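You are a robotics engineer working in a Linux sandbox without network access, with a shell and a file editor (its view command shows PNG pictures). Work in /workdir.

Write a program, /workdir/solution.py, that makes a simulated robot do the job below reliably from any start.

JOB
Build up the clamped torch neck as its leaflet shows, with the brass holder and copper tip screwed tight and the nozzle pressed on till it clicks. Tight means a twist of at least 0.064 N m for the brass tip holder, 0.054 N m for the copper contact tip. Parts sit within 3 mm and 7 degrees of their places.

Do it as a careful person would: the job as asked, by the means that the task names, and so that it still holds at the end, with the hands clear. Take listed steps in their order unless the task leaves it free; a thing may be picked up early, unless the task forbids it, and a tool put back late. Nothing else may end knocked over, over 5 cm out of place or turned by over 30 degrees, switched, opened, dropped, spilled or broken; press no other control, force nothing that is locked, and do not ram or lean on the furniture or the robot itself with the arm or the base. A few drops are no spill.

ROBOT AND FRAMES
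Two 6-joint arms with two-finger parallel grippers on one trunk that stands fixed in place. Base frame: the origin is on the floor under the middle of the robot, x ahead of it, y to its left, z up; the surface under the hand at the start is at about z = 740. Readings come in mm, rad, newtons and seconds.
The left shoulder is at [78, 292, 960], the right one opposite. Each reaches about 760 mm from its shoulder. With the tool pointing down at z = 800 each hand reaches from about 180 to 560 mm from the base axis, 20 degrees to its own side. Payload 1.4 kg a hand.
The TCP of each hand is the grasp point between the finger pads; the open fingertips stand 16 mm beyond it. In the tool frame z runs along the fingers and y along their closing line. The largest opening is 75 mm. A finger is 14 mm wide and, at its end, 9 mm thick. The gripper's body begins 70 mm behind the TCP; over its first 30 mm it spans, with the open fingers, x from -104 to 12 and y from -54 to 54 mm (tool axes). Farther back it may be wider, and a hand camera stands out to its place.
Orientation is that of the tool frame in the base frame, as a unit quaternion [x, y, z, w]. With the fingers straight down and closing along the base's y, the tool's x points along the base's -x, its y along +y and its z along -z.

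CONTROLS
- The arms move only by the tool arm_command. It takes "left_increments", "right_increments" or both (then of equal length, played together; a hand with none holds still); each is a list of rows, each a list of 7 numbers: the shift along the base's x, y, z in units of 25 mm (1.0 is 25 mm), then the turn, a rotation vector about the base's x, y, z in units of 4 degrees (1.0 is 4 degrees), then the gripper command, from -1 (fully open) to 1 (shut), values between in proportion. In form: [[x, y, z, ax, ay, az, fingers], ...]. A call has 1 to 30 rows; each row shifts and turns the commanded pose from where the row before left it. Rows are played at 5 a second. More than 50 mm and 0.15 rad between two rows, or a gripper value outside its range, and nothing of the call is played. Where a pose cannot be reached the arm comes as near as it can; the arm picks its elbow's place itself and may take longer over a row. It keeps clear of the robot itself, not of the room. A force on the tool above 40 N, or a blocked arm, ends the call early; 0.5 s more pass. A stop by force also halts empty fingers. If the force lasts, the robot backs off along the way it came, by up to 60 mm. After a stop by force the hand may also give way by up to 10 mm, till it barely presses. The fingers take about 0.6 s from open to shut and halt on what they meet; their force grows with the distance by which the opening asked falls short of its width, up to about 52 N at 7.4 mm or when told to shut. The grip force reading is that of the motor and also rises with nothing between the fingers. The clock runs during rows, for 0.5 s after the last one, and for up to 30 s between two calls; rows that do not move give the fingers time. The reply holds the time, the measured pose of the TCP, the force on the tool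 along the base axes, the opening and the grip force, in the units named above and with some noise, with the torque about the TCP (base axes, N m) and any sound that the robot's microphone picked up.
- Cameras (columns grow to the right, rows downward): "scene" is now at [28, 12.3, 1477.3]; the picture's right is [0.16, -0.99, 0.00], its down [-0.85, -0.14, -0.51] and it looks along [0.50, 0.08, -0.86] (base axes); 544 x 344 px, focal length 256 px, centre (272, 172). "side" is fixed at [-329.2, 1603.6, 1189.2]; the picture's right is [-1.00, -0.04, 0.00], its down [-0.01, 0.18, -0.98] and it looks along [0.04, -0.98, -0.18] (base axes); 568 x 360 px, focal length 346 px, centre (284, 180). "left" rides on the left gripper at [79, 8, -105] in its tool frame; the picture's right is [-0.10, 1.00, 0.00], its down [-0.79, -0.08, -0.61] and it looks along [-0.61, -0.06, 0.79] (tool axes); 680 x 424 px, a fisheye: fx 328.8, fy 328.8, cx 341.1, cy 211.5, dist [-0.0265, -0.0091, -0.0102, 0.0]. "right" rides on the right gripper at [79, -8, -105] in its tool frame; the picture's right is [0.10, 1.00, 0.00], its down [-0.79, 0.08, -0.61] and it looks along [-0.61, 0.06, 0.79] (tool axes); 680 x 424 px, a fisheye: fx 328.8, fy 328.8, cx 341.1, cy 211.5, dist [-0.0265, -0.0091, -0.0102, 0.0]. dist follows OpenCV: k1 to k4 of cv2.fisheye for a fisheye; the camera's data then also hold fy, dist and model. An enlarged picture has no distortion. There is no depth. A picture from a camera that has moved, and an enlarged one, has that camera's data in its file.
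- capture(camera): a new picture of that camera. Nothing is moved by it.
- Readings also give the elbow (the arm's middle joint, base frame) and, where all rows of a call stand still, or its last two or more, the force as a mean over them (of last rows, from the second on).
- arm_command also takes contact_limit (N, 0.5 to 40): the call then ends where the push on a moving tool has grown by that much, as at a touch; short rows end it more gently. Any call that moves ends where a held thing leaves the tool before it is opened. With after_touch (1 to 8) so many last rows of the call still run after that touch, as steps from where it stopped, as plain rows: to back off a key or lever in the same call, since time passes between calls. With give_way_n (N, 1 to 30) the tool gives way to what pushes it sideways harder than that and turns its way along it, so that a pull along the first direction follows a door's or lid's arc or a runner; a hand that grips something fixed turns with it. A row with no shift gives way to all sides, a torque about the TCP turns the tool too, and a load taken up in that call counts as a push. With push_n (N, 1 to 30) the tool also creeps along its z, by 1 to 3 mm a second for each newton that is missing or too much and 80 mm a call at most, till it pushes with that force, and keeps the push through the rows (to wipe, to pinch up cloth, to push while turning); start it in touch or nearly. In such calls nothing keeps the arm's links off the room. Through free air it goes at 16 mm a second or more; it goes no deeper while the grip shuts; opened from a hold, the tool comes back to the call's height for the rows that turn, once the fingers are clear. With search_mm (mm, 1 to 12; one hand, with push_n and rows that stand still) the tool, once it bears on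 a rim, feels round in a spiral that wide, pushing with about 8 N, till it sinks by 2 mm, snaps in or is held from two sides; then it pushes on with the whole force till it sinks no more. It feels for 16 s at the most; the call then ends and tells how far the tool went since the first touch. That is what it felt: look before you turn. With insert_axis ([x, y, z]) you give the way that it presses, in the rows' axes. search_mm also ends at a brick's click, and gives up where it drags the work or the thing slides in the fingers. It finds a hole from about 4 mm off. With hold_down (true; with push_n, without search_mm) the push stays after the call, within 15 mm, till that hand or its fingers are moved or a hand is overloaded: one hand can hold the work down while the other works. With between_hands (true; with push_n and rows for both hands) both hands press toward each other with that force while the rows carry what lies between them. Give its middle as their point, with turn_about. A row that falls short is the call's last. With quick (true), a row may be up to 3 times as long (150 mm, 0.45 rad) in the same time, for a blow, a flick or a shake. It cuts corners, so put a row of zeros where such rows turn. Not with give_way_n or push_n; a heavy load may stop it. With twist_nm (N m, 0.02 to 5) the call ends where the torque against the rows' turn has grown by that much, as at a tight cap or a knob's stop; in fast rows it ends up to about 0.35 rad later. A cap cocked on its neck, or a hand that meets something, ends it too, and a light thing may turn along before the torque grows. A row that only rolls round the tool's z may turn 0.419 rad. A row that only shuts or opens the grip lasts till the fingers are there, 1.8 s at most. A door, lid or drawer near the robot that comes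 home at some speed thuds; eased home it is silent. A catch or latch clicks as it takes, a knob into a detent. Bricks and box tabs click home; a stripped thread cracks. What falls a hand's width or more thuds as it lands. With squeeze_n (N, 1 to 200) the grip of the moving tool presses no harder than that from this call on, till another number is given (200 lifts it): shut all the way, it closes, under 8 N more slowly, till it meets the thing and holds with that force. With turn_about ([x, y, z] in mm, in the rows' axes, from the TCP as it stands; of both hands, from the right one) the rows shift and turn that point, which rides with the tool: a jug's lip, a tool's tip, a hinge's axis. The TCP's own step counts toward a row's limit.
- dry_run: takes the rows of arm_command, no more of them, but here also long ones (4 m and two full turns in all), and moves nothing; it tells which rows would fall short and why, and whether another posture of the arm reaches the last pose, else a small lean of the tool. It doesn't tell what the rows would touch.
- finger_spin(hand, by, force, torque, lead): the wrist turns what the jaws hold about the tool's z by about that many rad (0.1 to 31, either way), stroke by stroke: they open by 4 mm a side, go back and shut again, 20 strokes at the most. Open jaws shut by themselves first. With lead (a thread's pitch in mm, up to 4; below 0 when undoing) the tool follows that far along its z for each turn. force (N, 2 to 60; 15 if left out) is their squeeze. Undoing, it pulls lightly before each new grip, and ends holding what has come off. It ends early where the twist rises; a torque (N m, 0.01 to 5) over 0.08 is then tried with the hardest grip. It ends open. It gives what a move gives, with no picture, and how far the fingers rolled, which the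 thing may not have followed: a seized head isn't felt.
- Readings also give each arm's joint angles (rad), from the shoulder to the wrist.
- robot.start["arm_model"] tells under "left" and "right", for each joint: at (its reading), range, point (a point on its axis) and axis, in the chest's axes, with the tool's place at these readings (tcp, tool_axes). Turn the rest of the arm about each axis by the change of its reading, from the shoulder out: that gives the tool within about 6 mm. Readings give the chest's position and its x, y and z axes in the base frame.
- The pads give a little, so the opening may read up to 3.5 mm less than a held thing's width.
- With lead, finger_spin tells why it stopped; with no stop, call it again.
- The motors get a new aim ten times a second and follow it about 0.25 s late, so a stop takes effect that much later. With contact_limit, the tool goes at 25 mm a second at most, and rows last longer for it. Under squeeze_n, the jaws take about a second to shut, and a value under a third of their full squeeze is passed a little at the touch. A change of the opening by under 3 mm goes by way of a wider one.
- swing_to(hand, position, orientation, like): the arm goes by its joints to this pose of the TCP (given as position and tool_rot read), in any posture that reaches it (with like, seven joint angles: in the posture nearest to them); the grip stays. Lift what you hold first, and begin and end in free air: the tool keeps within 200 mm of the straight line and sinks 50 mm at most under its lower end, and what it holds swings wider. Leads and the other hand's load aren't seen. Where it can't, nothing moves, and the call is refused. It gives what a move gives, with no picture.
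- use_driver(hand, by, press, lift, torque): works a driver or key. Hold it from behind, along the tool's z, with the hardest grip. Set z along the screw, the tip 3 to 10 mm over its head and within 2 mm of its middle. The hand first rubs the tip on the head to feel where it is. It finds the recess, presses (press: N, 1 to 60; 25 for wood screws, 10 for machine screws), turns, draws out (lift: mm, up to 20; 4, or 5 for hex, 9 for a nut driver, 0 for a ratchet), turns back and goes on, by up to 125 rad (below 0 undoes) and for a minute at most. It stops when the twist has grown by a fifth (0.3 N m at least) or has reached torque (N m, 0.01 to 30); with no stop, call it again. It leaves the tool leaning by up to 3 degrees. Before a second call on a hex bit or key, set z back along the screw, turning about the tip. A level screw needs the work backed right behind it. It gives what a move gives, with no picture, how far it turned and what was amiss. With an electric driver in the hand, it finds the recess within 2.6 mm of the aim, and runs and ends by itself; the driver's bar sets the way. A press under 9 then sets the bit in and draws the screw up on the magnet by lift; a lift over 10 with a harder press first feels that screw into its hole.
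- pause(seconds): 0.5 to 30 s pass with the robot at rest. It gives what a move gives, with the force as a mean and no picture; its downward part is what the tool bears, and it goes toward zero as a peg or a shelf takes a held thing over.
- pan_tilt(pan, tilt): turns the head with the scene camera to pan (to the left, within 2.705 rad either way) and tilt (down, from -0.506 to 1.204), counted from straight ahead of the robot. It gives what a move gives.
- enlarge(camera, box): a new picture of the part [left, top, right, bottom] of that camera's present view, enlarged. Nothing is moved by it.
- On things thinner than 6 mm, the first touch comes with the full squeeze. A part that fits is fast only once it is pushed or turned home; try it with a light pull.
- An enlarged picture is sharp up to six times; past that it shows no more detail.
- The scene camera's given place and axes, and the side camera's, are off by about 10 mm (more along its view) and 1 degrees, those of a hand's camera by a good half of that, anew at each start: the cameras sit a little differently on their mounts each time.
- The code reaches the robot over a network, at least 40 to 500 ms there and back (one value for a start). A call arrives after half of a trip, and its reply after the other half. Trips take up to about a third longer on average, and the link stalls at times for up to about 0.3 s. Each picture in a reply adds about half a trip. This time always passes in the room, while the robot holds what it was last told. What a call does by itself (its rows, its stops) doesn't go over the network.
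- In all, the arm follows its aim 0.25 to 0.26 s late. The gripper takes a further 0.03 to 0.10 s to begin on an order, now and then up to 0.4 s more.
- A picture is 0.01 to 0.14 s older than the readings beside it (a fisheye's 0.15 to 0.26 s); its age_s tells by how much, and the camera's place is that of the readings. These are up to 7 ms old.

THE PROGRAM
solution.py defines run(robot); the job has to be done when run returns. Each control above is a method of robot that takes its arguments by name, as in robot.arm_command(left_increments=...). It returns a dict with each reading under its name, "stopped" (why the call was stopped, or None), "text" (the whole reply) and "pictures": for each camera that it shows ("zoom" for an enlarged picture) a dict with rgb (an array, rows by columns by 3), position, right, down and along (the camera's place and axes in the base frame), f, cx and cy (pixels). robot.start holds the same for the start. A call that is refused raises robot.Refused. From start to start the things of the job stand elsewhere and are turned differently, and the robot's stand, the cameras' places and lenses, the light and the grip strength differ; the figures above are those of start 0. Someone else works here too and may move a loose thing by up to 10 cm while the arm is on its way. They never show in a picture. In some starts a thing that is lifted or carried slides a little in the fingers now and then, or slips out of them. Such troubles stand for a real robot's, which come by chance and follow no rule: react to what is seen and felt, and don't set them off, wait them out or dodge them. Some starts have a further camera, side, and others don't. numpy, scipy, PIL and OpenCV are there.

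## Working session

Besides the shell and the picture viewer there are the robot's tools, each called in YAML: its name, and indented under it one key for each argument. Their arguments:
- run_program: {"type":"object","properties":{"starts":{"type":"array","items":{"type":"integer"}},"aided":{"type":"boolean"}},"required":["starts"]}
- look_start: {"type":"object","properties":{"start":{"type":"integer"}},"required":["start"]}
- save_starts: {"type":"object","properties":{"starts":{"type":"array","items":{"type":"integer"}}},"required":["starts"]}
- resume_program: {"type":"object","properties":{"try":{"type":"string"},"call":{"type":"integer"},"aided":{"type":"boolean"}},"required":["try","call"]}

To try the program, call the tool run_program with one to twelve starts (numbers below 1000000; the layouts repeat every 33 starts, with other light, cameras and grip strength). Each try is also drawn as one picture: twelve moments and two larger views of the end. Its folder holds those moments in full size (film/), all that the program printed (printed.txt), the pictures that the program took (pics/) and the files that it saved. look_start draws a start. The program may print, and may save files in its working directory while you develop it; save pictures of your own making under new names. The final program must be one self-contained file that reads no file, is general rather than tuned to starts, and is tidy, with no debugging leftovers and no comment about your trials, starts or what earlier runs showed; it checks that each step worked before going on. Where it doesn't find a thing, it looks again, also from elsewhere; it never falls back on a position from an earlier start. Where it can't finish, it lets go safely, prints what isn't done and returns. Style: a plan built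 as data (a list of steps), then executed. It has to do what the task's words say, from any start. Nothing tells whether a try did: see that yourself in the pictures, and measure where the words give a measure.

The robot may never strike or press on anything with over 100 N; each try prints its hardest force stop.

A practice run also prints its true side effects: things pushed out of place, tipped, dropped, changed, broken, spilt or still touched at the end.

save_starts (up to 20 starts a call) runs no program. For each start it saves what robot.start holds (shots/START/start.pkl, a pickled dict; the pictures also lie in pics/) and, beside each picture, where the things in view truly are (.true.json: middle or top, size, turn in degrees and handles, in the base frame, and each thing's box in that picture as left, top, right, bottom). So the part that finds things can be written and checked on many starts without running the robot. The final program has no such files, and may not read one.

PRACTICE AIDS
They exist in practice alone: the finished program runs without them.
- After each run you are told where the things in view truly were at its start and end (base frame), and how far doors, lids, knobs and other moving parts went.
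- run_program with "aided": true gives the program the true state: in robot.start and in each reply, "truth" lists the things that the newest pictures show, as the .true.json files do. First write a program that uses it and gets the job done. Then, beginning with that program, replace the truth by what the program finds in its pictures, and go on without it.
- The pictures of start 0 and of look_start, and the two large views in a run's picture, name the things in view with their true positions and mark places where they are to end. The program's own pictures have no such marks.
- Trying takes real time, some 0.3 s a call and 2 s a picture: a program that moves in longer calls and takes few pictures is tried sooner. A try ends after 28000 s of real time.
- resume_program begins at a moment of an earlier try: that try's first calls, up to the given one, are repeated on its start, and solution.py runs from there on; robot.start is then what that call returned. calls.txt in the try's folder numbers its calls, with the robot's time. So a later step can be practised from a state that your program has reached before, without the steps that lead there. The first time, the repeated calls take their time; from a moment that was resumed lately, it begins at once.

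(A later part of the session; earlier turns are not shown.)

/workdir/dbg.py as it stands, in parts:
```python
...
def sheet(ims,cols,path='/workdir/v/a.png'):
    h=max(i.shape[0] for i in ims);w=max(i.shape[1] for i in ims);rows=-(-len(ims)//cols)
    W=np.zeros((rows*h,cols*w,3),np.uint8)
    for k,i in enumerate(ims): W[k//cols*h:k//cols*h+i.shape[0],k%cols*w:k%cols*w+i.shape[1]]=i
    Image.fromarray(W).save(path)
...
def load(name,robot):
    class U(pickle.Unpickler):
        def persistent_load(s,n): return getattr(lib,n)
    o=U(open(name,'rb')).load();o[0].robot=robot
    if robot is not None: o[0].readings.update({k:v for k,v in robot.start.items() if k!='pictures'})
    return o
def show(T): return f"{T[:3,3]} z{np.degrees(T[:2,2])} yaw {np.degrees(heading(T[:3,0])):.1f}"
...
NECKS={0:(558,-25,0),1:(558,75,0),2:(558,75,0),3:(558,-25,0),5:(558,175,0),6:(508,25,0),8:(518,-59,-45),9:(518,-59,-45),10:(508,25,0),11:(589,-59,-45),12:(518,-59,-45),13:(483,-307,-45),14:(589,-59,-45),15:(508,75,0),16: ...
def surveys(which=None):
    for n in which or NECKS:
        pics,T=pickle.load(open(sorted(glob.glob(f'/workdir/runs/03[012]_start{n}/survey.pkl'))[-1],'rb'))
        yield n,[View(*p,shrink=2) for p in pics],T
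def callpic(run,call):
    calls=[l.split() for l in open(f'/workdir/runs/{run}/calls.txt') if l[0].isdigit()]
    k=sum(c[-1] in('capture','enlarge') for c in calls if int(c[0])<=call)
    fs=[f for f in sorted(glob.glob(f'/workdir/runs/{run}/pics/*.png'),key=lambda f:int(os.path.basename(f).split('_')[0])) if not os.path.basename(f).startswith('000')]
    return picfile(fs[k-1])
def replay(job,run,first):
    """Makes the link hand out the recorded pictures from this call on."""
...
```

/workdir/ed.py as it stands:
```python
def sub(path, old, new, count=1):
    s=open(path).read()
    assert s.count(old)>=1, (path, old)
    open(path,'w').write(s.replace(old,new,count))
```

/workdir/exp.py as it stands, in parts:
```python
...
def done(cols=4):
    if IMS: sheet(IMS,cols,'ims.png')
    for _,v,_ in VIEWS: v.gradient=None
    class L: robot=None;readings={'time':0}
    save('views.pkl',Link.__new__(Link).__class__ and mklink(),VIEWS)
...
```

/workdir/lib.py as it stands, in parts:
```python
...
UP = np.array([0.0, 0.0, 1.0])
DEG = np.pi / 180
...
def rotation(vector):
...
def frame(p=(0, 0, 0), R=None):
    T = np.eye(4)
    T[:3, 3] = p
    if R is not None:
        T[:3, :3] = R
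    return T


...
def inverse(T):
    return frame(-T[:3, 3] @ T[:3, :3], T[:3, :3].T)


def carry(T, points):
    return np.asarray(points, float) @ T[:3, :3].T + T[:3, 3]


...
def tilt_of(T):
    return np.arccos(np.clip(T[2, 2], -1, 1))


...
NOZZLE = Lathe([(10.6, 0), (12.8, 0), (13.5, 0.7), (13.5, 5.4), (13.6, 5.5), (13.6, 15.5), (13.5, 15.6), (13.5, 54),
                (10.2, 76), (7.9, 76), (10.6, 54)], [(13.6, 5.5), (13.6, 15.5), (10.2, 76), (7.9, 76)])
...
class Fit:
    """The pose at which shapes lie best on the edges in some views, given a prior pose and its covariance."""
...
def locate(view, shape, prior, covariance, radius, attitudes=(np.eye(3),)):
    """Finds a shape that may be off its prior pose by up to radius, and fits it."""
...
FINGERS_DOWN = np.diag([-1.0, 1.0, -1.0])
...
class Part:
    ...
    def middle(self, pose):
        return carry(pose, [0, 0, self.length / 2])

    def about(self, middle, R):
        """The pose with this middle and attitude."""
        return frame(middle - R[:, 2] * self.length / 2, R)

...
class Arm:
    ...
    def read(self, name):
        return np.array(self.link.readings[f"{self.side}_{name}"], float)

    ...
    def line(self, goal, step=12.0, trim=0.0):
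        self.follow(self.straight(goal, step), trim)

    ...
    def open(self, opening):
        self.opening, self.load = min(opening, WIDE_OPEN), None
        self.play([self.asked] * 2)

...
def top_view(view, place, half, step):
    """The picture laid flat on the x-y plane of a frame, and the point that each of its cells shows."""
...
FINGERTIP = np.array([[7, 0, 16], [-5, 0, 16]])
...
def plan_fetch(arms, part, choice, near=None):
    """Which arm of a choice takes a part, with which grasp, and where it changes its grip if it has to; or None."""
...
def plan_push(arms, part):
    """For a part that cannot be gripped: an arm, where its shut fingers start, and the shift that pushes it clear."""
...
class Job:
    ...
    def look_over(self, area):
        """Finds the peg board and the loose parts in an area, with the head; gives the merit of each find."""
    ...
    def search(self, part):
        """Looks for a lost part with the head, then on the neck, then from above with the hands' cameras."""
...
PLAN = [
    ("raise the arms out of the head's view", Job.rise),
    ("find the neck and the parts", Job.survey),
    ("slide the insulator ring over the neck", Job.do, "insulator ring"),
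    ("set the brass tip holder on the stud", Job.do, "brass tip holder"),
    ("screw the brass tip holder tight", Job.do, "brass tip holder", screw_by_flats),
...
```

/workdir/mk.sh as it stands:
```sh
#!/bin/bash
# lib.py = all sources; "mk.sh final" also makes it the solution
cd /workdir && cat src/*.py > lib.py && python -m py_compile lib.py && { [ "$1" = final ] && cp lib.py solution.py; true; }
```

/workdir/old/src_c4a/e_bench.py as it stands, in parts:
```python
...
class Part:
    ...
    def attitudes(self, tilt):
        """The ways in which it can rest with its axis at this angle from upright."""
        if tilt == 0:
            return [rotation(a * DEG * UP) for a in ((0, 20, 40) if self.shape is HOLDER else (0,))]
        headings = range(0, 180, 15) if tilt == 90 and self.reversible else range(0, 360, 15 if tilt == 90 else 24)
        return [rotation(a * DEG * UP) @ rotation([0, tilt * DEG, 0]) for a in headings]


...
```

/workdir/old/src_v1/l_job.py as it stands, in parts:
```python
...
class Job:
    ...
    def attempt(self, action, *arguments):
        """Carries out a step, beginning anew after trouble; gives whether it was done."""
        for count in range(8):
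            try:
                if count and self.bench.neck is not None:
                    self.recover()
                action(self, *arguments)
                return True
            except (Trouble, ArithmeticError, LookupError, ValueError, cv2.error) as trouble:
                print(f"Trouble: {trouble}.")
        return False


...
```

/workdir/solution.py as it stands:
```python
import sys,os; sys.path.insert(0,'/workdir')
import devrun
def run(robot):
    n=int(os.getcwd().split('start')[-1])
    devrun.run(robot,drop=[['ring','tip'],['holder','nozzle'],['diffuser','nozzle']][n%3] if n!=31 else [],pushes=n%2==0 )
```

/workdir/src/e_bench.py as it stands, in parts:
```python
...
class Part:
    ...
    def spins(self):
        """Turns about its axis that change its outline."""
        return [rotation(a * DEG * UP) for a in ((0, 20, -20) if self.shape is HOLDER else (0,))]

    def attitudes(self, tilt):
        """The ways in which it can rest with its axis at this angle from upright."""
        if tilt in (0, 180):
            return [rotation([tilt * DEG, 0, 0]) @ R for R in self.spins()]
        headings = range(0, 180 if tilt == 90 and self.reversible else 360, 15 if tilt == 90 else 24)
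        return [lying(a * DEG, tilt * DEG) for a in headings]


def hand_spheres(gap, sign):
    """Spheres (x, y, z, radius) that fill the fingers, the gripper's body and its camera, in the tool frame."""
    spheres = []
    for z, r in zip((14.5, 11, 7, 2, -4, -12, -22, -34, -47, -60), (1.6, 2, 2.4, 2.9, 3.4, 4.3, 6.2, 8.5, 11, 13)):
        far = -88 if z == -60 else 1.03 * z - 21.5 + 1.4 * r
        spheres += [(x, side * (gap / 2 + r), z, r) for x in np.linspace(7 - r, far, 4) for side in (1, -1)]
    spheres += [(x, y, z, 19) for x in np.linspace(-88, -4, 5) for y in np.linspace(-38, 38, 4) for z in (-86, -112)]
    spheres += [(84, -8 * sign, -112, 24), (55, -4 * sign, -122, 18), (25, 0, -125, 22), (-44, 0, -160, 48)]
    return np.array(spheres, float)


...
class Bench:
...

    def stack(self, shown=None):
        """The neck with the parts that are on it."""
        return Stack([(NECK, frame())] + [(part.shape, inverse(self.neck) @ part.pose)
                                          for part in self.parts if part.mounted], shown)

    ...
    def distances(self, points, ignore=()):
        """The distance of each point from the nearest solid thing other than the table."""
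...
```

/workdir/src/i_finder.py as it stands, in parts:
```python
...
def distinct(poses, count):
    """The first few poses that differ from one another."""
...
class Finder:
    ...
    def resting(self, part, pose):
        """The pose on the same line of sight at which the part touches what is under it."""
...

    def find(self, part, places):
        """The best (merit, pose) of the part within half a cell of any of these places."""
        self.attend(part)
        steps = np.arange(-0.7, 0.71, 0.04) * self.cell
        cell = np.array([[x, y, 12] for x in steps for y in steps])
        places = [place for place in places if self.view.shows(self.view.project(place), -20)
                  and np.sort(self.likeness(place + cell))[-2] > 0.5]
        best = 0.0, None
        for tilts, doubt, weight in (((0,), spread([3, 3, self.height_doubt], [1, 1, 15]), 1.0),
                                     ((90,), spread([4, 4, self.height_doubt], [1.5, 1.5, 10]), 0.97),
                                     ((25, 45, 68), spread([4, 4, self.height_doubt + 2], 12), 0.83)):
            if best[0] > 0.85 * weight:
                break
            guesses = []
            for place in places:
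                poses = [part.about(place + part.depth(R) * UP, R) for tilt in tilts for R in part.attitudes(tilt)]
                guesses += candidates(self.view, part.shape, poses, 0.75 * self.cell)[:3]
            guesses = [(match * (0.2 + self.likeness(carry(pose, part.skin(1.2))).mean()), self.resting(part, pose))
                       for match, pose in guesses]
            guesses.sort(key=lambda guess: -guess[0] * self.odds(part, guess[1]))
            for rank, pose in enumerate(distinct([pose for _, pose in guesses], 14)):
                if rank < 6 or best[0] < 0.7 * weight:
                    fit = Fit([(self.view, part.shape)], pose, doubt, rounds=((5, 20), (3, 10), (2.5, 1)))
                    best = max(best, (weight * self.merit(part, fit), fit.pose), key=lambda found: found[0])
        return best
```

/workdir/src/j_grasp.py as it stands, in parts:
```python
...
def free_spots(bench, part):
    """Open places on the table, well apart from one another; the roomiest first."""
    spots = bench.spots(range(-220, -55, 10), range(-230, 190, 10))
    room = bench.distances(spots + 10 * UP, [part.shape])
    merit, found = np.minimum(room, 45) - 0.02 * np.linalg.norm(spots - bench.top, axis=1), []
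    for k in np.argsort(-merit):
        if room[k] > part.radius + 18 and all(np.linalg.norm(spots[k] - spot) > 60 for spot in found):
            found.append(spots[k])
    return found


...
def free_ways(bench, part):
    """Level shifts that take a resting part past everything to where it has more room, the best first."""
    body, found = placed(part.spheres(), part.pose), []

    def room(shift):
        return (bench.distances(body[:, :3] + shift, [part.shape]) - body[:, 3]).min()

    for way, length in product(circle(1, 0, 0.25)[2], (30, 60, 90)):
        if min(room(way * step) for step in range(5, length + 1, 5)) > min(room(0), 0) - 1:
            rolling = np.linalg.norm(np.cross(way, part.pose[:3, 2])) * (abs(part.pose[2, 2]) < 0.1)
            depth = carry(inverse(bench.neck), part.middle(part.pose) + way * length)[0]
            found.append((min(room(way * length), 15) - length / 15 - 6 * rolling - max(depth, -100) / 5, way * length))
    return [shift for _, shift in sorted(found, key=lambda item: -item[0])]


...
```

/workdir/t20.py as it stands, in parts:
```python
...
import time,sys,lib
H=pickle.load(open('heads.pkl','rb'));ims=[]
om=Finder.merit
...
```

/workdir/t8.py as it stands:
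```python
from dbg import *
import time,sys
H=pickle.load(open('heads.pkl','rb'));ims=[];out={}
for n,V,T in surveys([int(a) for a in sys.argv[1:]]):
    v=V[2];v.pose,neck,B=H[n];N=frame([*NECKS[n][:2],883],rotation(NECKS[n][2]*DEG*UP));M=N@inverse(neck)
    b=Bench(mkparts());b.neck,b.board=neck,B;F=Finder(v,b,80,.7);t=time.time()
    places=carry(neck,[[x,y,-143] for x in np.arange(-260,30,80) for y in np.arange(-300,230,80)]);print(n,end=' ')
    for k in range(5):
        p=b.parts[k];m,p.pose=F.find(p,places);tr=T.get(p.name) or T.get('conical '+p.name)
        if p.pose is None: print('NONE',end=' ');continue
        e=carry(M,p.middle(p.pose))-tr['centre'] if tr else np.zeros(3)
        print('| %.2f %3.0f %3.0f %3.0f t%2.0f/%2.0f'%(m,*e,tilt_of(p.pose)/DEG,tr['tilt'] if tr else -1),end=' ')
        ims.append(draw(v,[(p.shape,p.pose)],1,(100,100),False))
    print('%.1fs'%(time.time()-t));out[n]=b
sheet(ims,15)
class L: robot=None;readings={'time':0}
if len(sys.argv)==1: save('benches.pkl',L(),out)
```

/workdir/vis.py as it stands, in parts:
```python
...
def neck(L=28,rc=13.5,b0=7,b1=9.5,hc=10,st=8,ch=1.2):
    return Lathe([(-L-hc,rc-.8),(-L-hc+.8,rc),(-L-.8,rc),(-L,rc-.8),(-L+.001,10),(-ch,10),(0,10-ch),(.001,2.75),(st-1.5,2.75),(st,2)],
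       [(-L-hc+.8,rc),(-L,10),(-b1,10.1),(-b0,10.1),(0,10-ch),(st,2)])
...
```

```bash
cd /workdir; cp -r src old/src_v2
python - <<'EOF'
from ed import sub
sub('src/e_bench.py','''        if tilt in (0, 180):
            return [rotation([tilt * DEG, 0, 0]) @ R for R in self.spins()]
''','''        if tilt == 0:
            return self.spins() + [FINGERS_DOWN] * (not self.reversible)
''')
sub('src/e_bench.py','''"""The ways in which it can rest with its axis at this angle from upright."""''','''"""The ways in which it can rest with its axis at this angle from the vertical."""''')
sub('src/e_bench.py','far = -88 if z == -60','far = -96 if z == -60')
sub('src/i_finder.py','''            for rank, pose in enumerate(distinct([pose for _, pose in guesses], 14)):
                if rank < 6 or best[0] < 0.7 * weight:
                    fit = Fit([(self.view, part.shape)], pose, doubt, rounds=((5, 20), (3, 10), (2.5, 1)))
                    best = max(best, (weight * self.merit(part, fit), fit.pose), key=lambda found: found[0])
        return best
''','''            merit, pose = self.refine(part, distinct([pose for _, pose in guesses], 14), doubt)
            best = max(best, (weight * merit, pose), key=lambda found: found[0])
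        return best
''')
sub('src/i_finder.py','''    def find(self, part, places):''','''    def refine(self, part, guesses, doubt):
        """The best (merit, pose) that comes of these guesses; if none fits well, the best two are fitted thoroughly."""
        pair, found = [(self.view, part.shape)], [(0.0, None)]
        for rank, pose in enumerate(guesses):
            if rank < 6 or found[0][0] < 0.7:
                fit = Fit(pair, pose, doubt, rounds=((5, 20), (3, 10), (2.5, 1)))
                found = sorted(found + [(self.merit(part, fit), fit.pose)], key=lambda item: -item[0])
        for merit, pose in found[:2] if found[0][0] < 0.8 else ():
            if merit > 0.3:
                fit = Fit(pair, self.resting(part, pose), doubt)
                found.append((self.merit(part, fit), fit.pose))
        return max(found, key=lambda item: item[0])

    def find(self, part, places):''')
EOF
./mk.sh; python t29.py 2>&1 | cut -c1-110
```

```text
741 [440 168] 0.82 11.5s
     [0.84 0.84 0.96 1.   1.  ] [441.25 165.49 752.8 ] [ 1.   -0.08 -0.  ]
     [0.55 0.55 0.95 1.   1.  ] [440.53 168.51 753.94] [ 1. -0.  0.]
     [0.51 0.51 0.97 1.   1.  ] [445.07 160.98 746.44] [ 0.98 -0.2  -0.02]
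793 [424 225] 0.87 10.2s
     [0.9 0.9 1.  1.  1. ] [432.13 225.84 750.02] [ 0.98 -0.18  0.02]
     [0.47 0.47 1.   1.   1.  ] [430.55 221.89 751.96] [ 0.97 -0.25 -0.  ]
     [0.46 0.46 0.96 1.   1.  ] [433.75 224.94 754.29] [-0.98  0.22  0.01]
971 [419. 193.] 0.69 26.8s
     [0.71 0.71 1.   1.   1.  ] [416.61 196.58 754.7 ] [ 0.98 -0.18 -0.02]
     [0.71 0.71 1.   1.   1.  ] [416.44 196.65 755.19] [ 0.98 -0.18 -0.03]
     [0.56 0.56 1.   1.   1.  ] [417.13 194.43 754.16] [ 0.98 -0.19  0.01]
983 [481. 168.] 0.53 30.7s
     [0.54 0.54 1.   1.   1.  ] [419.85 189.29 746.76] [ 0.98 -0.2  -0.01]
     [0.54 0.54 1.   1.   1.  ] [417.42 190.06 756.32] [ 0.97 -0.26  0.01]
     [0.46 0.46 1.   1.   1.  ] [419.38 200.96 756.38] [ 1.   -0.09  0.01]
1004 [321. 165.] 0.84 10.4s
     [0.87 0.87 1.   1.   1.  ] [418.19 194.75 753.05] [ 0.98 -0.18 -0.01]
     [0.87 0.87 1.   1.   1.  ] [418.17 194.74 753.06] [ 0.98 -0.18 -0.01]
     [0.54 0.54 1.   1.   1.  ] [420.   190.82 749.72] [ 0.96 -0.28  0.01]
890 [481. 168.] 0.52 29.5s
     [0.53 0.53 1.   1.   1.  ] [428.55 223.18 757.98] [ 0.97 -0.23  0.01]
     [0.53 0.53 1.   1.   1.  ] [428.66 223.16 757.83] [ 0.97 -0.23  0.02]
     [0.5 0.5 1.  1.  1. ] [430.49 227.84 756.55] [-0.98  0.17  0.  ]
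911 [321. 165.] 0.89 11.7s
     [0.91 0.91 0.83 1.   1.  ] [428.16 227.88 753.11] [ 0.99 -0.15 -0.01]
     [0.91 0.91 0.83 1.   1.  ] [428.23 227.87 753.1 ] [ 0.99 -0.15 -0.01]
     [0.57 0.57 0.82 1.   1.  ] [428.46 225.47 751.82] [ 0.97 -0.23 -0.02]
```

```bash
cd /workdir; python - <<'EOF'
from ed import sub
sub('src/i_finder.py','''                fit = Fit(pair, self.resting(part, pose), doubt)
                found.append''','''                turns = [rotation(angle * DEG * pose[2, :3]) for angle in range(-12, 13, 3)]
                fit = locate(self.view, part.shape, self.resting(part, pose), doubt, 10, turns)
                found.append''')
EOF
./mk.sh; python t29.py 2>&1 | cut -c1-110
```

```text
741 [440 168] 0.82 13.8s
     [0.84 0.84 0.96 1.   1.  ] [441.25 165.49 752.8 ] [ 1.   -0.08 -0.  ]
     [0.55 0.55 0.95 1.   1.  ] [440.53 168.51 753.94] [ 1. -0.  0.]
     [0.51 0.51 0.97 1.   1.  ] [445.07 160.98 746.44] [ 0.98 -0.2  -0.02]
793 [424 225] 0.87 10.2s
     [0.9 0.9 1.  1.  1. ] [432.13 225.84 750.02] [ 0.98 -0.18  0.02]
     [0.47 0.47 1.   1.   1.  ] [430.55 221.89 751.96] [ 0.97 -0.25 -0.  ]
     [0.46 0.46 0.96 1.   1.  ] [433.75 224.94 754.29] [-0.98  0.22  0.01]
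971 [419. 193.] 0.69 27.3s
     [0.72 0.72 1.   1.   1.  ] [416.61 196.58 754.7 ] [ 0.98 -0.18 -0.02]
     [0.71 0.71 1.   1.   1.  ] [416.45 196.64 755.17] [ 0.98 -0.18 -0.03]
     [0.56 0.56 1.   1.   1.  ] [417.13 194.43 754.16] [ 0.98 -0.19  0.01]
983 [481. 168.] 0.72 15.0s
     [0.74 0.74 1.   1.   1.  ] [419.15 195.11 753.87] [ 0.98 -0.18 -0.01]
     [0.74 0.74 1.   1.   1.  ] [419.01 195.15 754.12] [ 0.98 -0.18 -0.01]
     [0.54 0.54 1.   1.   1.  ] [417.42 190.06 756.32] [ 0.97 -0.26  0.01]
1004 [321. 165.] 0.84 12.3s
     [0.87 0.87 1.   1.   1.  ] [418.19 194.75 753.05] [ 0.98 -0.18 -0.01]
     [0.87 0.87 1.   1.   1.  ] [418.17 194.74 753.06] [ 0.98 -0.18 -0.01]
     [0.54 0.54 1.   1.   1.  ] [420.   190.82 749.72] [ 0.96 -0.28  0.01]
890 [481. 168.] 0.86 16.8s
     [0.89 0.89 1.   1.   1.  ] [430.49 228.09 754.12] [ 0.99 -0.15 -0.  ]
     [0.53 0.53 1.   1.   1.  ] [428.55 223.18 757.98] [ 0.97 -0.23  0.01]
     [0.5 0.5 1.  1.  1. ] [430.48 227.84 756.57] [-0.98  0.17  0.  ]
911 [321. 165.] 0.89 15.9s
     [0.91 0.91 0.83 1.   1.  ] [428.16 227.88 753.11] [ 0.99 -0.15 -0.01]
     [0.91 0.91 0.83 1.   1.  ] [428.23 227.86 753.11] [ 0.99 -0.15 -0.01]
     [0.57 0.57 0.82 1.   1.  ] [428.46 225.47 751.82] [ 0.97 -0.23 -0.02]
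```

```bash
cd /workdir; cat > t31.py <<'EOF'
"""Replays the head's wide searches of logged runs."""
from dbg import *
import time,sys,re
for run in sys.argv[1:]:
    lines=open(f'runs/{run}/log.txt').read().split('\n')
    calls={int(l.split()[0]):l.split()[-1] for l in open(f'runs/{run}/calls.txt') if l[0].isdigit()}
    step=0;done=set()
    for i,l in enumerate(lines):
        m=re.match(r'\[(\d+) .*STEP (\d+)',l)
        if m and int(m[2])<99: step=int(m[2])
        m=re.match(r'\[(\d+) .*found (.*?) (False|\(array.*?\), \d+\)) (.*)',l)
        if not m or step<2 or int(m[1]) in done: continue
        n=int(m[1]);done.add(n);first=max(k for k in calls if k<=n and calls[k]=='capture')
        link,job,_=load(f'runs/{run}/step{step}.pkl',None);b=job.bench
        name=lib.PLAN[step][2];part=next(p for p in b.parts if p.name==name);part.pose=None;part.mounted=False
        for p in b.parts: p.letdowns=[]
        old=[x for x in lines if x.startswith(f'[{n} ') and name in x]
        replay(job,run,first);t=time.time();merits=job.look_over(job.WIDE)
        print(run,n,name[-6:],'old',old[0].split()[-1],'new %.2f'%merits[part],part.pose is not None and (part.middle(part.pose).round(),round(tilt_of(part.pose)/DEG)),'truth',old[-1].split('(')[-1][:32],'%.0fs'%(time.time()-t),flush=True)
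EOF
(timeout 560 python t31.py 050_start10 050_start2 049_start31 > o1.txt 2>&1 &) ; timeout 560 python t31.py 050_start0 050_start1 050_start11 050_start14 050_start15 050_start31 > o2.txt 2>&1; sleep 5; cat o1.txt o2.txt
```

```text
050_start10 181 holder old 0.98 new 0.98 (array([442.,  77., 753.]), 0) truth [181 282s]  plan PUSH brass tip  9s
050_start10 210 holder old 0.93 new 0.93 (array([432.,  68., 753.]), 0) truth [210 336s]  plan brass tip holde 7s
050_start10 622 nozzle old 0.92 new 0.92 (array([418., -21., 754.]), 90) truth [622 1070s]  plan PUSH nozzle le 29s
050_start10 650 nozzle old 0.90 new 0.90 (array([420., -34., 754.]), 90) truth [650 1134s]  plan nozzle l c0 l1 28s
050_start10 725 nozzle old 0.57 new 0.90 (array([440., 166., 754.]), 90) truth [446.0, 162.0, 754.0], 84.0, 90, 32s
050_start10 777 nozzle old 0.61 new 0.91 (array([432., 224., 754.]), 90) truth [440.0, 221.0, 754.0], 78.0, 90, 47s
050_start0 97 r ring old 1.00 new 1.00 (array([497.,  42., 746.]), 0) truth [97 115s]  plan PUSH insulator r 10s
050_start0 125 r ring old 0.99 new 0.99 (array([453., 118., 746.]), 0) truth [125 163s]  plan insulator ring  8s
050_start0 399 ct tip old 0.97 new 0.97 (array([503., -36., 757.]), 0) truth [399 574s]  plan PUSH copper con 4s
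050_start0 429 ct tip old 0.82 new 0.82 (array([461., -31., 745.]), 90) truth [429 614s]  plan copper contact  6s
050_start1 132 holder old 0.88 new 0.88 (array([482.,  94., 753.]), 0) truth [132 169s]  plan brass tip holde 7s
050_start1 537 nozzle old 0.81 new 0.81 (array([510., 118., 754.]), 90) truth [537 801s]  plan nozzle l c6 l68 26s
050_start11 321 ffuser old 0.93 new 0.93 (array([545., -19., 752.]), 0) truth [321 434s]  plan gas diffuser r  6s
050_start11 580 nozzle old 0.80 new 0.80 (array([495., -52., 754.]), 89) truth [580 797s]  plan nozzle r c22 l- 28s
050_start14 360 ffuser old 0.80 new 0.80 (array([362., -64., 762.]), 90) truth [360 552s]  plan PUSH gas diffus 22s
050_start14 393 ffuser old 0.72 new 0.72 (array([ 309., -196.,  750.]), 91) truth [393 611s]  plan gas diffuser r  23s
050_start14 692 nozzle old 0.94 new 0.94 (array([502.,  41., 790.]), 0) truth [692 1087s]  plan PUSH nozzle ri 13s
050_start14 726 nozzle old 0.92 new 0.92 (array([483., 124., 790.]), 0) truth [726 1140s]  plan nozzle r c0 l4 5s
050_start15 95 r ring old 1.00 new 1.00 (array([456.,  74., 746.]), 0) truth [95 136s]  plan insulator ring l 9s
050_start15 367 ct tip old 0.97 new 0.97 (array([498., 155., 757.]), 0) truth [367 583s]  plan copper contact  7s
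```

```bash
cd /workdir; sleep 200; cat o1.txt | tail -n +7; pgrep -af t31
```

```text
050_start10 825 nozzle old 0.53 new 0.93 (array([429., 228., 754.]), 90) truth [437.0, 225.0, 754.0], 80.0, 90, 35s
050_start10 955 nozzle old 0.56 new 0.91 (array([418., 195., 755.]), 90) truth [426.0, 192.0, 754.0], -101.0, 9 40s
050_start2 284 ffuser old 0.86 new 0.86 (array([510., -46., 752.]), 0) truth [284 422s]  plan PUSH gas diffus 5s
050_start2 315 ffuser old 0.89 new 0.89 (array([509., -27., 752.]), 0) truth [315 472s]  plan gas diffuser l  6s
050_start2 571 nozzle old 0.66 new 0.80 (array([421., -84., 790.]), 179) truth [417.0, -74.0, 790.0], 163.0, 18 30s
050_start2 685 nozzle old 0.58 new 0.80 (array([421., -84., 790.]), 180) truth [417.0, -74.0, 790.0], 163.0, 18 25s
050_start2 769 nozzle old 0.51 new 0.81 (array([421., -84., 790.]), 180) truth [417.0, -74.0, 790.0], 163.0, 18 25s
050_start2 838 nozzle old 0.51 new 0.82 (array([421., -84., 790.]), 180) truth [417.0, -74.0, 790.0], 163.0, 18 25s
7038 timeout 560 python t31.py 050_start10 050_start2 049_start31
```

```bash
cd /workdir; cat > t32.py <<'EOF'
from dbg import *
import time
link,job,n=load('runs/050_start2/step99.pkl',None);b=job.bench;part=b.parts[3]
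for m in ([421,-84,790.],[450,100,778.],[480,30,778.]):
    part.letdowns=[];part.tried=[];part.pose=part.about(np.array(m),FINGERS_DOWN);t=time.time()
    r=plan_fetch(job.arms,part,job.arms)
    if r: a,g,pl=r;print(a.side,g.cost,show(g.hand),carry(g.hand,FINGERTIP)[:,2],pl and (show(pl.foot),show(pl.hand)),time.time()-t)
    else: print(None,plan_push(job.arms,part)[1:],time.time()-t)
EOF
python t32.py; python t10.py 2>&1 | cut -c1-230; cat o1.txt | tail -n +15
```

```text
right 0.0 [416.36 -81.32 813.94] z[ 42.97 -24.81] yaw -30.0 [812.   801.61] ('[482.38  -2.04 753.5 ] z[ 0.  57.3] yaw -180.0', '[482.38  12.02 758.86] z[-0.   28.65] yaw -90.0') 11.152069330215454
left 0.0 [446.99  96.99 806.36] z[28.65 28.65] yaw 45.0 [800.   791.51] ('[403.44 235.77 753.5 ] z[57.3  0. ] yaw -90.0', '[413.08 235.77 757.76] z[40.51  0.  ] yaw 180.0') 4.247387170791626
left 0.0 [476.99  26.99 806.36] z[28.65 28.65] yaw 45.0 [800.   791.51] ('[403.44 235.77 753.5 ] z[57.3  0. ] yaw -90.0', '[413.08 235.77 757.76] z[40.51  0.  ] yaw 180.0') 4.003788471221924
0 r D564 | r c1 l45 lo1 o14 p8  | r c0 l45 lo9 o14 p11  | r c0 l45 lo4 o14 p14  | r c0 l45 lo11 o14 p10  | r c0 l45 lo16 o14 p29  5.2s
1 l D544 | l c1 l45 lo1 o14 p8  | l c0 l45 lo9 o14 p11  | l c0 l45 lo4 o14 p14  | l c0 l45 lo11 o14 p10  | l c0 l45 lo16 o14 p29  6.1s
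2 l D554 | l c1 l45 lo1 o14 p8  | l c0 l45 lo9 o14 p11  | l c1 l45 lo4 o14 p14  | l c0 l45 lo11 o14 p10  | l c0 l45 lo16 o14 p29  4.8s
3 r D567 | r c1 l45 lo1 o10 p8  | r c5 l45 lo16 o14 p7  | r c0 l45 lo4 o14 p14  | r c0 l45 lo11 o14 p10  | r c1 l45 lo16 o14 p29  8.4s
5 l D516 | l c1 l45 lo1 o14 p8  | l c0 l45 lo9 o14 p11  | l c0 l45 lo4 o14 p14  | l c0 l45 lo11 o14 p10  | l c0 l45 lo16 o14 p29  4.1s
6 l D546 | l c5 l60 lo1 o14 p8  | l c0 l45 lo9 o14 p11  | l c2 l38 lo5 o14 p13  | l c0 l45 lo11 o14 p10  | l c0 l45 lo16 o14 p29  4.8s
8 r D519 | r c16 l60 lo1 o10 p5  | r c4 l45 lo12 o14 p8  | r c7 l68 lo4 o14 p14  | r c0 l45 lo11 o14 p10  | r c0 l45 lo16 o14 p29  7.6s
9 r D527 | r c1 l45 lo1 o14 p8  | r c0 l45 lo9 o14 p11  | r c4 l45 lo4 o14 p14  | r c0 l45 lo11 o14 p10  | r c0 l45 lo16 o14 p29  5.3s
10 l D521 | l c1 l45 lo1 o14 p8  | l c0 l45 lo9 o14 p11  | l c0 l45 lo4 o14 p14  | l c0 l45 lo11 o14 p10  | l c0 l45 lo16 o14 p29  4.9s
11 r D578 | l c2 l45 lo1 o14 p8  | r c0 l45 lo9 o14 p11  | r c0 l45 lo4 o14 p14  | r c5 l52 lo14 o14 p10  | r c0 l45 lo16 o14 p29  5.1s
12 r D513 | r c6 l38 lo1 o14 p8  | r c5 l105 lo9 o10 p10 RELAY [ 314.02 -160.5   746.  ] z[57.3  0. ] yaw 0.0 | r c3 l45 lo11 o14 p10  | r c0 l45 lo11 o14 p10  | r c0 l45 lo16 o14 p29  11.3s
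13 r D428 | r c3 l38 lo1 o14 p8  | r c0 l45 lo9 o14 p11  | r c0 l45 lo4 o14 p14  | r c1 l45 lo12 o14 p12  | r c0 l45 lo16 o14 p29  4.3s
14 r D587 | l c4 l45 lo1 o14 p8  | r c0 l45 lo9 o14 p11  | r c0 l45 lo4 o14 p14  | r c3 l45 lo11 o14 p10  | r c0 l45 lo16 o14 p29  5.4s
15 l D498 | l c1 l45 lo1 o14 p8  | l c0 l45 lo9 o14 p11  | l c0 l45 lo4 o14 p14  | l c0 l45 lo11 o14 p10  | l c0 l45 lo16 o14 p29  5.1s
16 l D377 | l c5 l30 lo1 o14 p7  | l c0 l45 lo9 o14 p11  | l c0 l45 lo4 o14 p14  | l c3 l-30 lo14 o10 p9 RELAY [312.58 459.25 740.  ] z[0. 0.] yaw 90.0 | l c0 l45 lo16 o14 p29  15.0s
17 l D571 | l c6 l45 lo1 o14 p8  | l c1 l45 lo12 o10 p8  | l c0 l45 lo4 o14 p14  | l c0 l45 lo11 o14 p10  | l c0 l45 lo16 o14 p29  5.4s
18 l D500 | l c1 l45 lo1 o14 p8  | l c9 l68 lo9 o10 p15  | l c0 l45 lo4 o14 p14  | l c0 l45 lo11 o14 p10  | l c0 l45 lo16 o14 p29  5.3s
19 r D573 | r c1 l45 lo1 o14 p8  | r c1 l38 lo9 o10 p11  | r c0 l45 lo4 o14 p14  | r c0 l45 lo11 o14 p10  | r c0 l45 lo16 o14 p29  4.7s
050_start2 907 nozzle old 0.50 new 0.80 (array([421., -84., 790.]), 180) truth [417.0, -74.0, 790.0], 163.0, 18 47s
050_start2 936 nozzle old 0.50 new 0.82 (array([421., -84., 790.]), 180) truth [417.0, -74.0, 790.0], 163.0, 18 26s
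049_start31 503 nozzle old 0.34 new 0.87 (array([438., 248., 753.]), 90) truth [418.0, 253.0, 754.0], -127.0, 9 36s
049_start31 559 nozzle old 0.34 new 0.87 (array([438., 248., 753.]), 90) truth [418.0, 253.0, 754.0], -127.0, 9 25s
049_start31 650 nozzle old 0.34 new 0.87 (array([438., 248., 753.]), 90) truth [418.0, 253.0, 754.0], -127.0, 9 28s
```

```bash
cd /workdir; python - <<'EOF'
import json,glob
from dbg import *
for n in (0,2,10,13,16):
    T=json.load(open(glob.glob(f'shots/{n}/pics/*scene.true.json')[0]))
    T=T if isinstance(T,list) else T.get('things',T)
    N=frame([*NECKS[n][:2],883],rotation(NECKS[n][2]*DEG*UP))
    print(n,[(t['name'][:14],carry(inverse(N),t.get('centre',t.get('top',[0,0,0])))[:2].round().tolist(),t.get('size')) for t in T if not any(w in t['name'] for w in('ring','tip','diff','nozz'))])
EOF
```

```text
0 [('yellow control', [-151.0, -345.0], None), ('blue peg board', [-137.0, -104.0], [320.0, 56.0, 26.0]), ('yellow plug', [-35.0, -315.0], [18.0, 18.0, 61.0]), ('black power le', [-150.0, -480.0], None), ('yellow plug', [-35.0, -375.0], [18.0, 18.0, 61.0]), ('black plug', [-35.0, -450.0], [22.0, 22.0, 61.0]), ('black plug', [-35.0, -510.0], [22.0, 22.0, 61.0])]
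2 [('blue peg board', [-154.0, -36.0], [320.0, 56.0, 26.0]), ('black power le', [-150.0, -480.0], None), ('yellow control', [-151.0, -345.0], None), ('black plug', [-35.0, -510.0], [22.0, 22.0, 61.0]), ('red plug', [-35.0, -585.0], [17.0, 17.0, 61.0]), ('black plug', [-35.0, -450.0], [22.0, 22.0, 61.0]), ('yellow plug', [-35.0, -375.0], [18.0, 18.0, 61.0]), ('yellow plug', [-35.0, -315.0], [18.0, 18.0, 61.0])]
10 [('blue peg board', [-152.0, -20.0], [320.0, 56.0, 26.0]), ('yellow control', [-151.0, -345.0], None), ('yellow plug', [-35.0, -315.0], [18.0, 18.0, 61.0]), ('yellow plug', [-35.0, -375.0], [18.0, 18.0, 61.0]), ('black power le', [-150.0, -480.0], None), ('black plug', [-35.0, -450.0], [22.0, 22.0, 61.0])]
13 [('yellow plug', [-35.0, -315.0], [18.0, 18.0, 61.0]), ('yellow control', [-152.0, -344.0], None), ('blue peg board', [-153.0, -20.0], [320.0, 56.0, 26.0]), ('yellow plug', [-35.0, -375.0], [18.0, 18.0, 61.0]), ('black plug', [-35.0, -450.0], [22.0, 22.0, 61.0]), ('black power le', [-151.0, -479.0], None), ('black plug', [-35.0, -509.0], [22.0, 22.0, 61.0]), ('leaflet', [226.0, -33.0], [420.0, 193.0, 265.0])]
16 [('blue peg board', [-152.0, -21.0], [320.0, 56.0, 26.0]), ('black power le', [-151.0, -480.0], None), ('yellow control', [-151.0, -345.0], None)]
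```

```bash
cd /workdir; python - <<'EOF'
from dbg import *
H=pickle.load(open('heads.pkl','rb'));ims=[]
for n,V,T in surveys([0,2,10,13,16,8]):
    v=V[1];pose,neck,B=H[n];v.pose=pose
    flat,pts=top_view(v,neck@frame([-50,-200,-143]),(400,600),2.5)
    im=np.ascontiguousarray(flat.astype(np.uint8)[::-1,::-1])
    for x in range(-400,301,100): r=int((350-x)/2.5);cv2.line(im,(0,r),(8,r),(255,255,0));cv2.putText(im,str(x),(10,r+4),0,.35,(255,255,0))
    for y in range(-700,400,100): c=int((400-y)/2.5);cv2.line(im,(c,0),(c,8),(255,255,0));cv2.putText(im,str(y),(c-12,20),0,.35,(255,255,0))
    ims.append(im)
sheet(ims,3)
EOF
```

```text
(no output)
```

View /workdir/v/a.png

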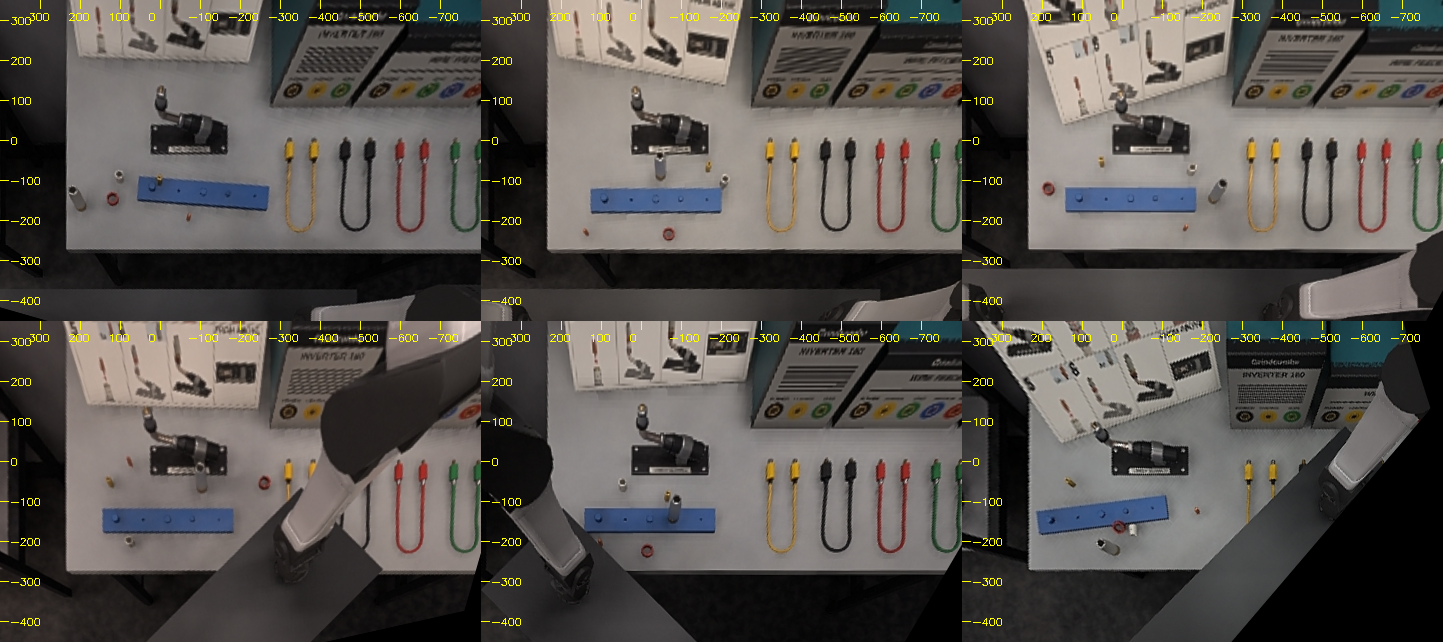

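```bash
cd /workdir; python - <<'EOF'
from ed import sub
sub('src/e_bench.py','''    def stack(self, shown=None):''','''    def inland(self, points):
        """How far points are from the table's front edge and its left one, over which a part could roll."""
        x, y, _ = carry(inverse(self.neck), points).T
        return np.minimum(x + 272, 235 - y)

    def stack(self, shown=None):''')
sub('src/j_grasp.py','''    """Open places on the table, well apart from one another; the roomiest first."""
    spots = bench.spots(range(-220, -55, 10), range(-230, 190, 10))
    room = bench.distances(spots + 10 * UP, [part.shape])
    merit, found = np.minimum(room, 45) - 0.02 * np.linalg.norm(spots - bench.top, axis=1), []
''','''    """Open places on the table, well apart from one another; the roomiest and safest first."""
    spots, found = bench.spots(range(-220, -55, 10), range(-230, 190, 10)), []
    room, inland = bench.distances(spots + 10 * UP, [part.shape]), bench.inland(spots)
    merit = np.minimum(room, 45) + np.minimum(inland, 110) / 5 - np.linalg.norm(spots - bench.top, axis=1) / 50
''')
sub('src/j_grasp.py','''        if min(room(way * step) for step in range(5, length + 1, 5)) > min(room(0), 0) - 1:
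            rolling = np.linalg.norm(np.cross(way, part.pose[:3, 2])) * (abs(part.pose[2, 2]) < 0.1)
            depth = carry(inverse(bench.neck), part.middle(part.pose) + way * length)[0]
            found.append((min(room(way * length), 15) - length / 15 - 6 * rolling - max(depth, -100) / 5, way * length))
''','''        end, least = part.middle(part.pose) + way * length, min(room(way * step) for step in range(5, length + 1, 5))
        if least > min(room(0), 0) - 1 and bench.inland(end) > 45:
            rolling = np.linalg.norm(np.cross(way, part.pose[:3, 2])) * (abs(part.pose[2, 2]) < 0.1)
            handy = min(-carry(inverse(bench.neck), end)[0], 100) + min(bench.inland(end), 100)
            found.append((min(room(way * length), 15) - length / 15 - 6 * rolling + handy / 5, way * length))
''')
sub('src/l_job.py','for count in range(8):','for count in range(10):')
EOF
./mk.sh; (timeout 570 python t21.py 5 50 board,plate,end,on,any > o1.txt 2>&1 &); timeout 570 python t8.py 0 1 2 3 5 6 8 9 10 11 12 13 14 15 16 17 18 19 | cut -c1-170; python t32.py; cat o1.txt
```

```text
0 | 0.98   1   1  -0 t 0/ 0 | 0.95   0  -1   0 t 0/ 0 | 0.85   1  -1  -0 t 0/ 0 | 0.87   0   1   0 t 1/ 0 | 0.87   1   0   0 t 1/ 0 29.2s
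1 | 0.99   0  -1  -0 t 0/ 0 | 0.97  -0  -3   0 t 0/ 0 | 0.88  -0   0   0 t 0/ 0 | 0.94  -0   1   0 t 0/ 0 | 0.89   1  -0   0 t 0/ 0 2.6s
2 | 0.99  -0  -0   0 t 0/ 0 | 0.93  -0   1  -0 t180/ 0 | 0.81   1  -2   0 t 0/ 0 | 0.98   1  -0   0 t 0/ 0 | 0.96   0  -2   0 t 0/ 0 14.3s
3 | 1.00   2   0  -0 t 0/ 0 | 0.96   1  -0   0 t 0/ 0 | 1.00   1   0  -0 t 0/ 0 | 0.94   2   1  -0 t 0/ 0 | 0.92   2   0  -0 t 1/ 0 2.7s
5 | 1.00   1   0  -0 t 0/ 0 | 0.97   0  -2   0 t 0/ 0 | 0.89   1  -1   0 t 0/ 0 | 0.88  -0  -1   0 t 0/ 0 | 0.92   1  -1   0 t 0/ 0 12.6s
6 | 0.80  -0  -1   0 t44/44 | 0.97   1  -2   0 t 0/ 0 | 0.87   1  -0   0 t 0/ 0 | 0.95  -0   1   0 t 0/ 0 | 0.90   0  -0  -0 t 1/ 0 8.0s
8 | 0.81   0  -1   1 t37/37 | 1.00   1  -1  -0 t 0/ 0 | 0.87   1  -2   0 t 0/ 0 | 0.92   2  -1   0 t 0/ 0 | 0.70   1  -1  -0 t90/90 41.1s
9 | 0.98   1  -1  -0 t 0/ 0 | 0.94   1  -1  -0 t 0/ 0 | 0.96   0  -2   0 t 0/ 0 | 0.89   1  -1  -0 t 0/ 0 | 0.94   1  -1   0 t 0/ 0 4.4s
10 | 0.99   0   1  -0 t 0/ 0 | 1.00   0  -1  -0 t 0/ 0 | 0.95   1   0  -0 t 0/ 0 | 0.92   0  -2   0 t 1/ 0 | 0.89   1  -2   0 t 1/ 0 9.4s
11 | 0.99   1  -1  -0 t 1/ 0 | 0.95   0   0   0 t 0/-1 | 0.95   0  -2  -0 t 0/ 0 | 0.93   1  -1  -0 t 0/ 0 | 0.91   1  -1  -0 t 0/ 0 2.9s
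12 | 1.00   1  -1  -0 t 1/ 0 | 0.95  -0  -1   0 t 0/ 0 | 0.91   1  -2  -0 t90/90 | 0.94   1  -2   0 t 0/ 0 | 0.89   1  -2   0 t 0/ 0 16.8s
13 | 0.99  -1  -3  -0 t 0/ 0 | 0.98   1  -2  -0 t 0/ 0 | 0.92   1  -1  -0 t 0/ 0 | 0.90  -0  -2   0 t 0/ 0 | 0.91   0  -0  -0 t 1/ 0 3.8s
14 | 0.99   2  -1  -0 t 1/ 0 | 0.96   2  -0   0 t 0/ 0 | 0.89   0  -1   0 t 0/ 0 | 0.96   1  -1   0 t 0/ 0 | 0.91   1  -1   0 t 1/ 0 3.2s
15 | 0.98   0  -1   0 t 0/ 0 | 0.97   1  -0  -0 t 0/ 0 | 0.84  -0  -1  -0 t 0/ 0 | 0.98   1   0  -0 t 0/ 0 | 0.93   1  -1   0 t 1/ 0 11.4s
16 | 0.99   0   0  -0 t 0/ 0 | 0.71  -1   1  -0 t 0/ 0 | 0.97   1   1   0 t 0/ 0 | 0.87  -0  -0  -0 t 0/ 0 | 0.89  -0   1   0 t 0/ 0 10.3s
17 | 1.00   1  -3  -0 t 0/ 0 | 1.00  -1  -0  -0 t 0/ 0 | 0.97   0   0   0 t 0/ 0 | 0.95  -1  -2  -0 t 0/ 0 | 0.89  -1   0   0 t 1/ 0 4.0s
18 | 0.99   0   0   0 t 0/ 0 | 0.94   1   0  -0 t 0/ 0 | 0.83   0  -1  -0 t90/90 | 0.95   1  -0   0 t 0/ 0 | 0.90  -0  -2   0 t 1/ 0 6.4s
19 | 0.99   1  -1  -0 t 0/ 0 | 0.96   1  -1   0 t 0/ 0 | 0.87   1  -1  -0 t 0/ 0 | 0.92   1  -1   0 t 1/ 0 | 0.88   1  -2  -0 t 1/ 0 13.8s
right 0.0 [416.36 -81.32 813.94] z[ 42.97 -24.81] yaw -30.0 [812.   801.61] ('[482.38  -2.04 753.5 ] z[ 0.  57.3] yaw -180.0', '[482.38  12.02 758.86] z[-0.   28.65] yaw -90.0') 10.433925151824951
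left 0.0 [446.99  96.99 806.36] z[28.65 28.65] yaw 45.0 [800.   791.51] ('[403.44 235.77 753.5 ] z[57.3  0. ] yaw -90.0', '[413.08 235.77 757.76] z[40.51  0.  ] yaw 180.0') 4.056394815444946
left 0.0 [476.99  26.99 806.36] z[28.65 28.65] yaw 45.0 [800.   791.51] ('[403.44 235.77 753.5 ] z[57.3  0. ] yaw -90.0', '[413.08 235.77 757.76] z[40.51  0.  ] yaw 180.0') 5.902759552001953
1 L11 board holder [-68.   8.] tilt 90 NONE 18s
PUSH- [30.    0.32 -0.  ] [600.24 -11.34 755.31] z[ 34.72 -20.88] yaw -121.0
11 L14 end holder [14. 31.] tilt 90 PUSH- 25s
PUSH+ [-37.21 -47.07   0.  ] [560.87 -59.76 762.71] z[ 31.98 -24.87] yaw -127.9
15 L11 on r ring [-11. -45.] tilt 90 PUSH+ 18s
PUSH+ [-59.49   7.81  -0.  ] [555.99  67.07 762.71] z[ 36.2 -18.2] yaw -116.7
16 L2 on holder [-22.  -8.] tilt 90 PUSH+ 30s
PUSH+ [-59.52  -7.57   0.  ] [519.84  -3.4  760.58] z[ 38.22 -27.24] yaw -125.5
17 L6 on ffuser [-19. -36.] tilt 0 PUSH+ 43s
PUSH+ [-55.81 -70.6    0.  ] [566.93 -59.56 762.71] z[ 32.07 -24.76] yaw -127.7
18 L11 on ct tip [ -9. -42.] tilt 90 PUSH+ 15s
PUSH+ [-39.2   81.02   0.  ] [580.52 -62.36 760.58] z[ 25.07 -39.68] yaw 32.3
20 L14 any r ring [4. 9.] tilt 90 PUSH+ 24s
```

```bash
cd /workdir; python - <<'EOF'
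from ed import sub
sub('src/e_bench.py','''            return self.spins() + [FINGERS_DOWN] * (not self.reversible)
''','''            return self.spins() + [FINGERS_DOWN] * (self.shape is NOZZLE)
''')
EOF
./mk.sh; python t8.py 2 8 16 | cut -c1-170; sleep 100; cat o1.txt | tail -n 32 | cut -c1-150; awk 'length>120' lib.py; python -m pyflakes lib.py 2>&1 | head
```

```text
2 | 0.99  -0  -0   0 t 0/ 0 | 0.92  -0   1  -0 t 0/ 0 | 0.81   1  -2   0 t 0/ 0 | 0.98   1  -0   0 t 0/ 0 | 0.96   0  -2   0 t 0/ 0 24.3s
8 | 0.81   0  -1   1 t37/37 | 1.00   1  -1  -0 t 0/ 0 | 0.87   1  -2   0 t 0/ 0 | 0.92   2  -1   0 t 0/ 0 | 0.70   1  -1  -0 t90/90 60.8s
16 | 0.99   0   0  -0 t 0/ 0 | 0.71  -1   1  -0 t 0/ 0 | 0.97   1   1   0 t 0/ 0 | 0.87  -0  -0  -0 t 0/ 0 | 0.89  -0   1   0 t 0/ 0 6.7s
1 L11 board holder [-68.   8.] tilt 90 NONE 18s
PUSH- [30.    0.32 -0.  ] [600.24 -11.34 755.31] z[ 34.72 -20.88] yaw -121.0
11 L14 end holder [14. 31.] tilt 90 PUSH- 25s
PUSH+ [-37.21 -47.07   0.  ] [560.87 -59.76 762.71] z[ 31.98 -24.87] yaw -127.9
15 L11 on r ring [-11. -45.] tilt 90 PUSH+ 18s
PUSH+ [-59.49   7.81  -0.  ] [555.99  67.07 762.71] z[ 36.2 -18.2] yaw -116.7
16 L2 on holder [-22.  -8.] tilt 90 PUSH+ 30s
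PUSH+ [-59.52  -7.57   0.  ] [519.84  -3.4  760.58] z[ 38.22 -27.24] yaw -125.5
17 L6 on ffuser [-19. -36.] tilt 0 PUSH+ 43s
PUSH+ [-55.81 -70.6    0.  ] [566.93 -59.56 762.71] z[ 32.07 -24.76] yaw -127.7
18 L11 on ct tip [ -9. -42.] tilt 90 PUSH+ 15s
PUSH+ [-39.2   81.02   0.  ] [580.52 -62.36 760.58] z[ 25.07 -39.68] yaw 32.3
20 L14 any r ring [4. 9.] tilt 90 PUSH+ 24s
PUSH+ [ 1.39 29.97  0.  ] [447.73  21.13 761.27] z[12.48 -8.01] yaw 147.3
28 L9 board ct tip [-110.   25.] tilt 90 PUSH+ 13s
PUSH- [30.    0.32  0.  ] [544.12   8.9  755.31] z[ 34.88 -20.62] yaw -120.6
36 L3 end holder [11. 31.] tilt 90 PUSH- 26s
PUSH- [29.97  1.38 -0.  ] [576.39 -12.57 758.81] z[ 34.31 -21.55] yaw -157.4
38 L19 end ct tip [-5. 30.] tilt 90 PUSH- 16s
PUSH+ [-54.71 -24.63   0.  ] [570.24 -63.36 762.71] z[ 19.04 -35.76] yaw -152.0
40 L19 on r ring [-17. -26.] tilt 90 PUSH+ 21s
python3.13: No module named pyflakes
```

```bash
cd /workdir; ./mk.sh final; cat > chk.py <<'EOF'
import ast,collections,re
s=open('/workdir/solution.py').read();t=ast.parse(s)
words=collections.Counter(re.findall(r'[A-Za-z_]\w*',re.sub(r'""".*?"""|#.*','',s,flags=re.S*0)))
for n in ast.walk(t):
    if isinstance(n,(ast.FunctionDef,ast.ClassDef)) and words[n.name]<2 and not n.name.startswith('__') and n.name!='run': print('unused',n.name)
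    if isinstance(n,ast.Name) and isinstance(n.ctx,ast.Store) and words[n.id]<2: print('unused name',n.id)
    if isinstance(n,ast.Attribute) and isinstance(n.ctx,ast.Store) and words[n.attr]<2: print('unused attr',n.attr)
    if isinstance(n,ast.FunctionDef):
        loads={x.id for x in ast.walk(n) if isinstance(x,ast.Name) and isinstance(x.ctx,ast.Load)}
        for x in ast.walk(n):
            if isinstance(x,ast.Name) and isinstance(x.ctx,ast.Store) and x.id not in loads and x.id!='_': print('local',n.name,x.id)
        for a in n.args.args:
            if a.arg not in loads and a.arg!='self': print('arg',n.name,a.arg)
print(len(s.splitlines()),max(map(len,s.splitlines())),[w for w in('open(','truth','pickle','os.') if re.search(r'(?<![\w.])'+re.escape(w),s)])
EOF
python chk.py; cp solution.py old/final_v2.py; pkill -f t21.py
```

```text
2120 120 ['open(']
```

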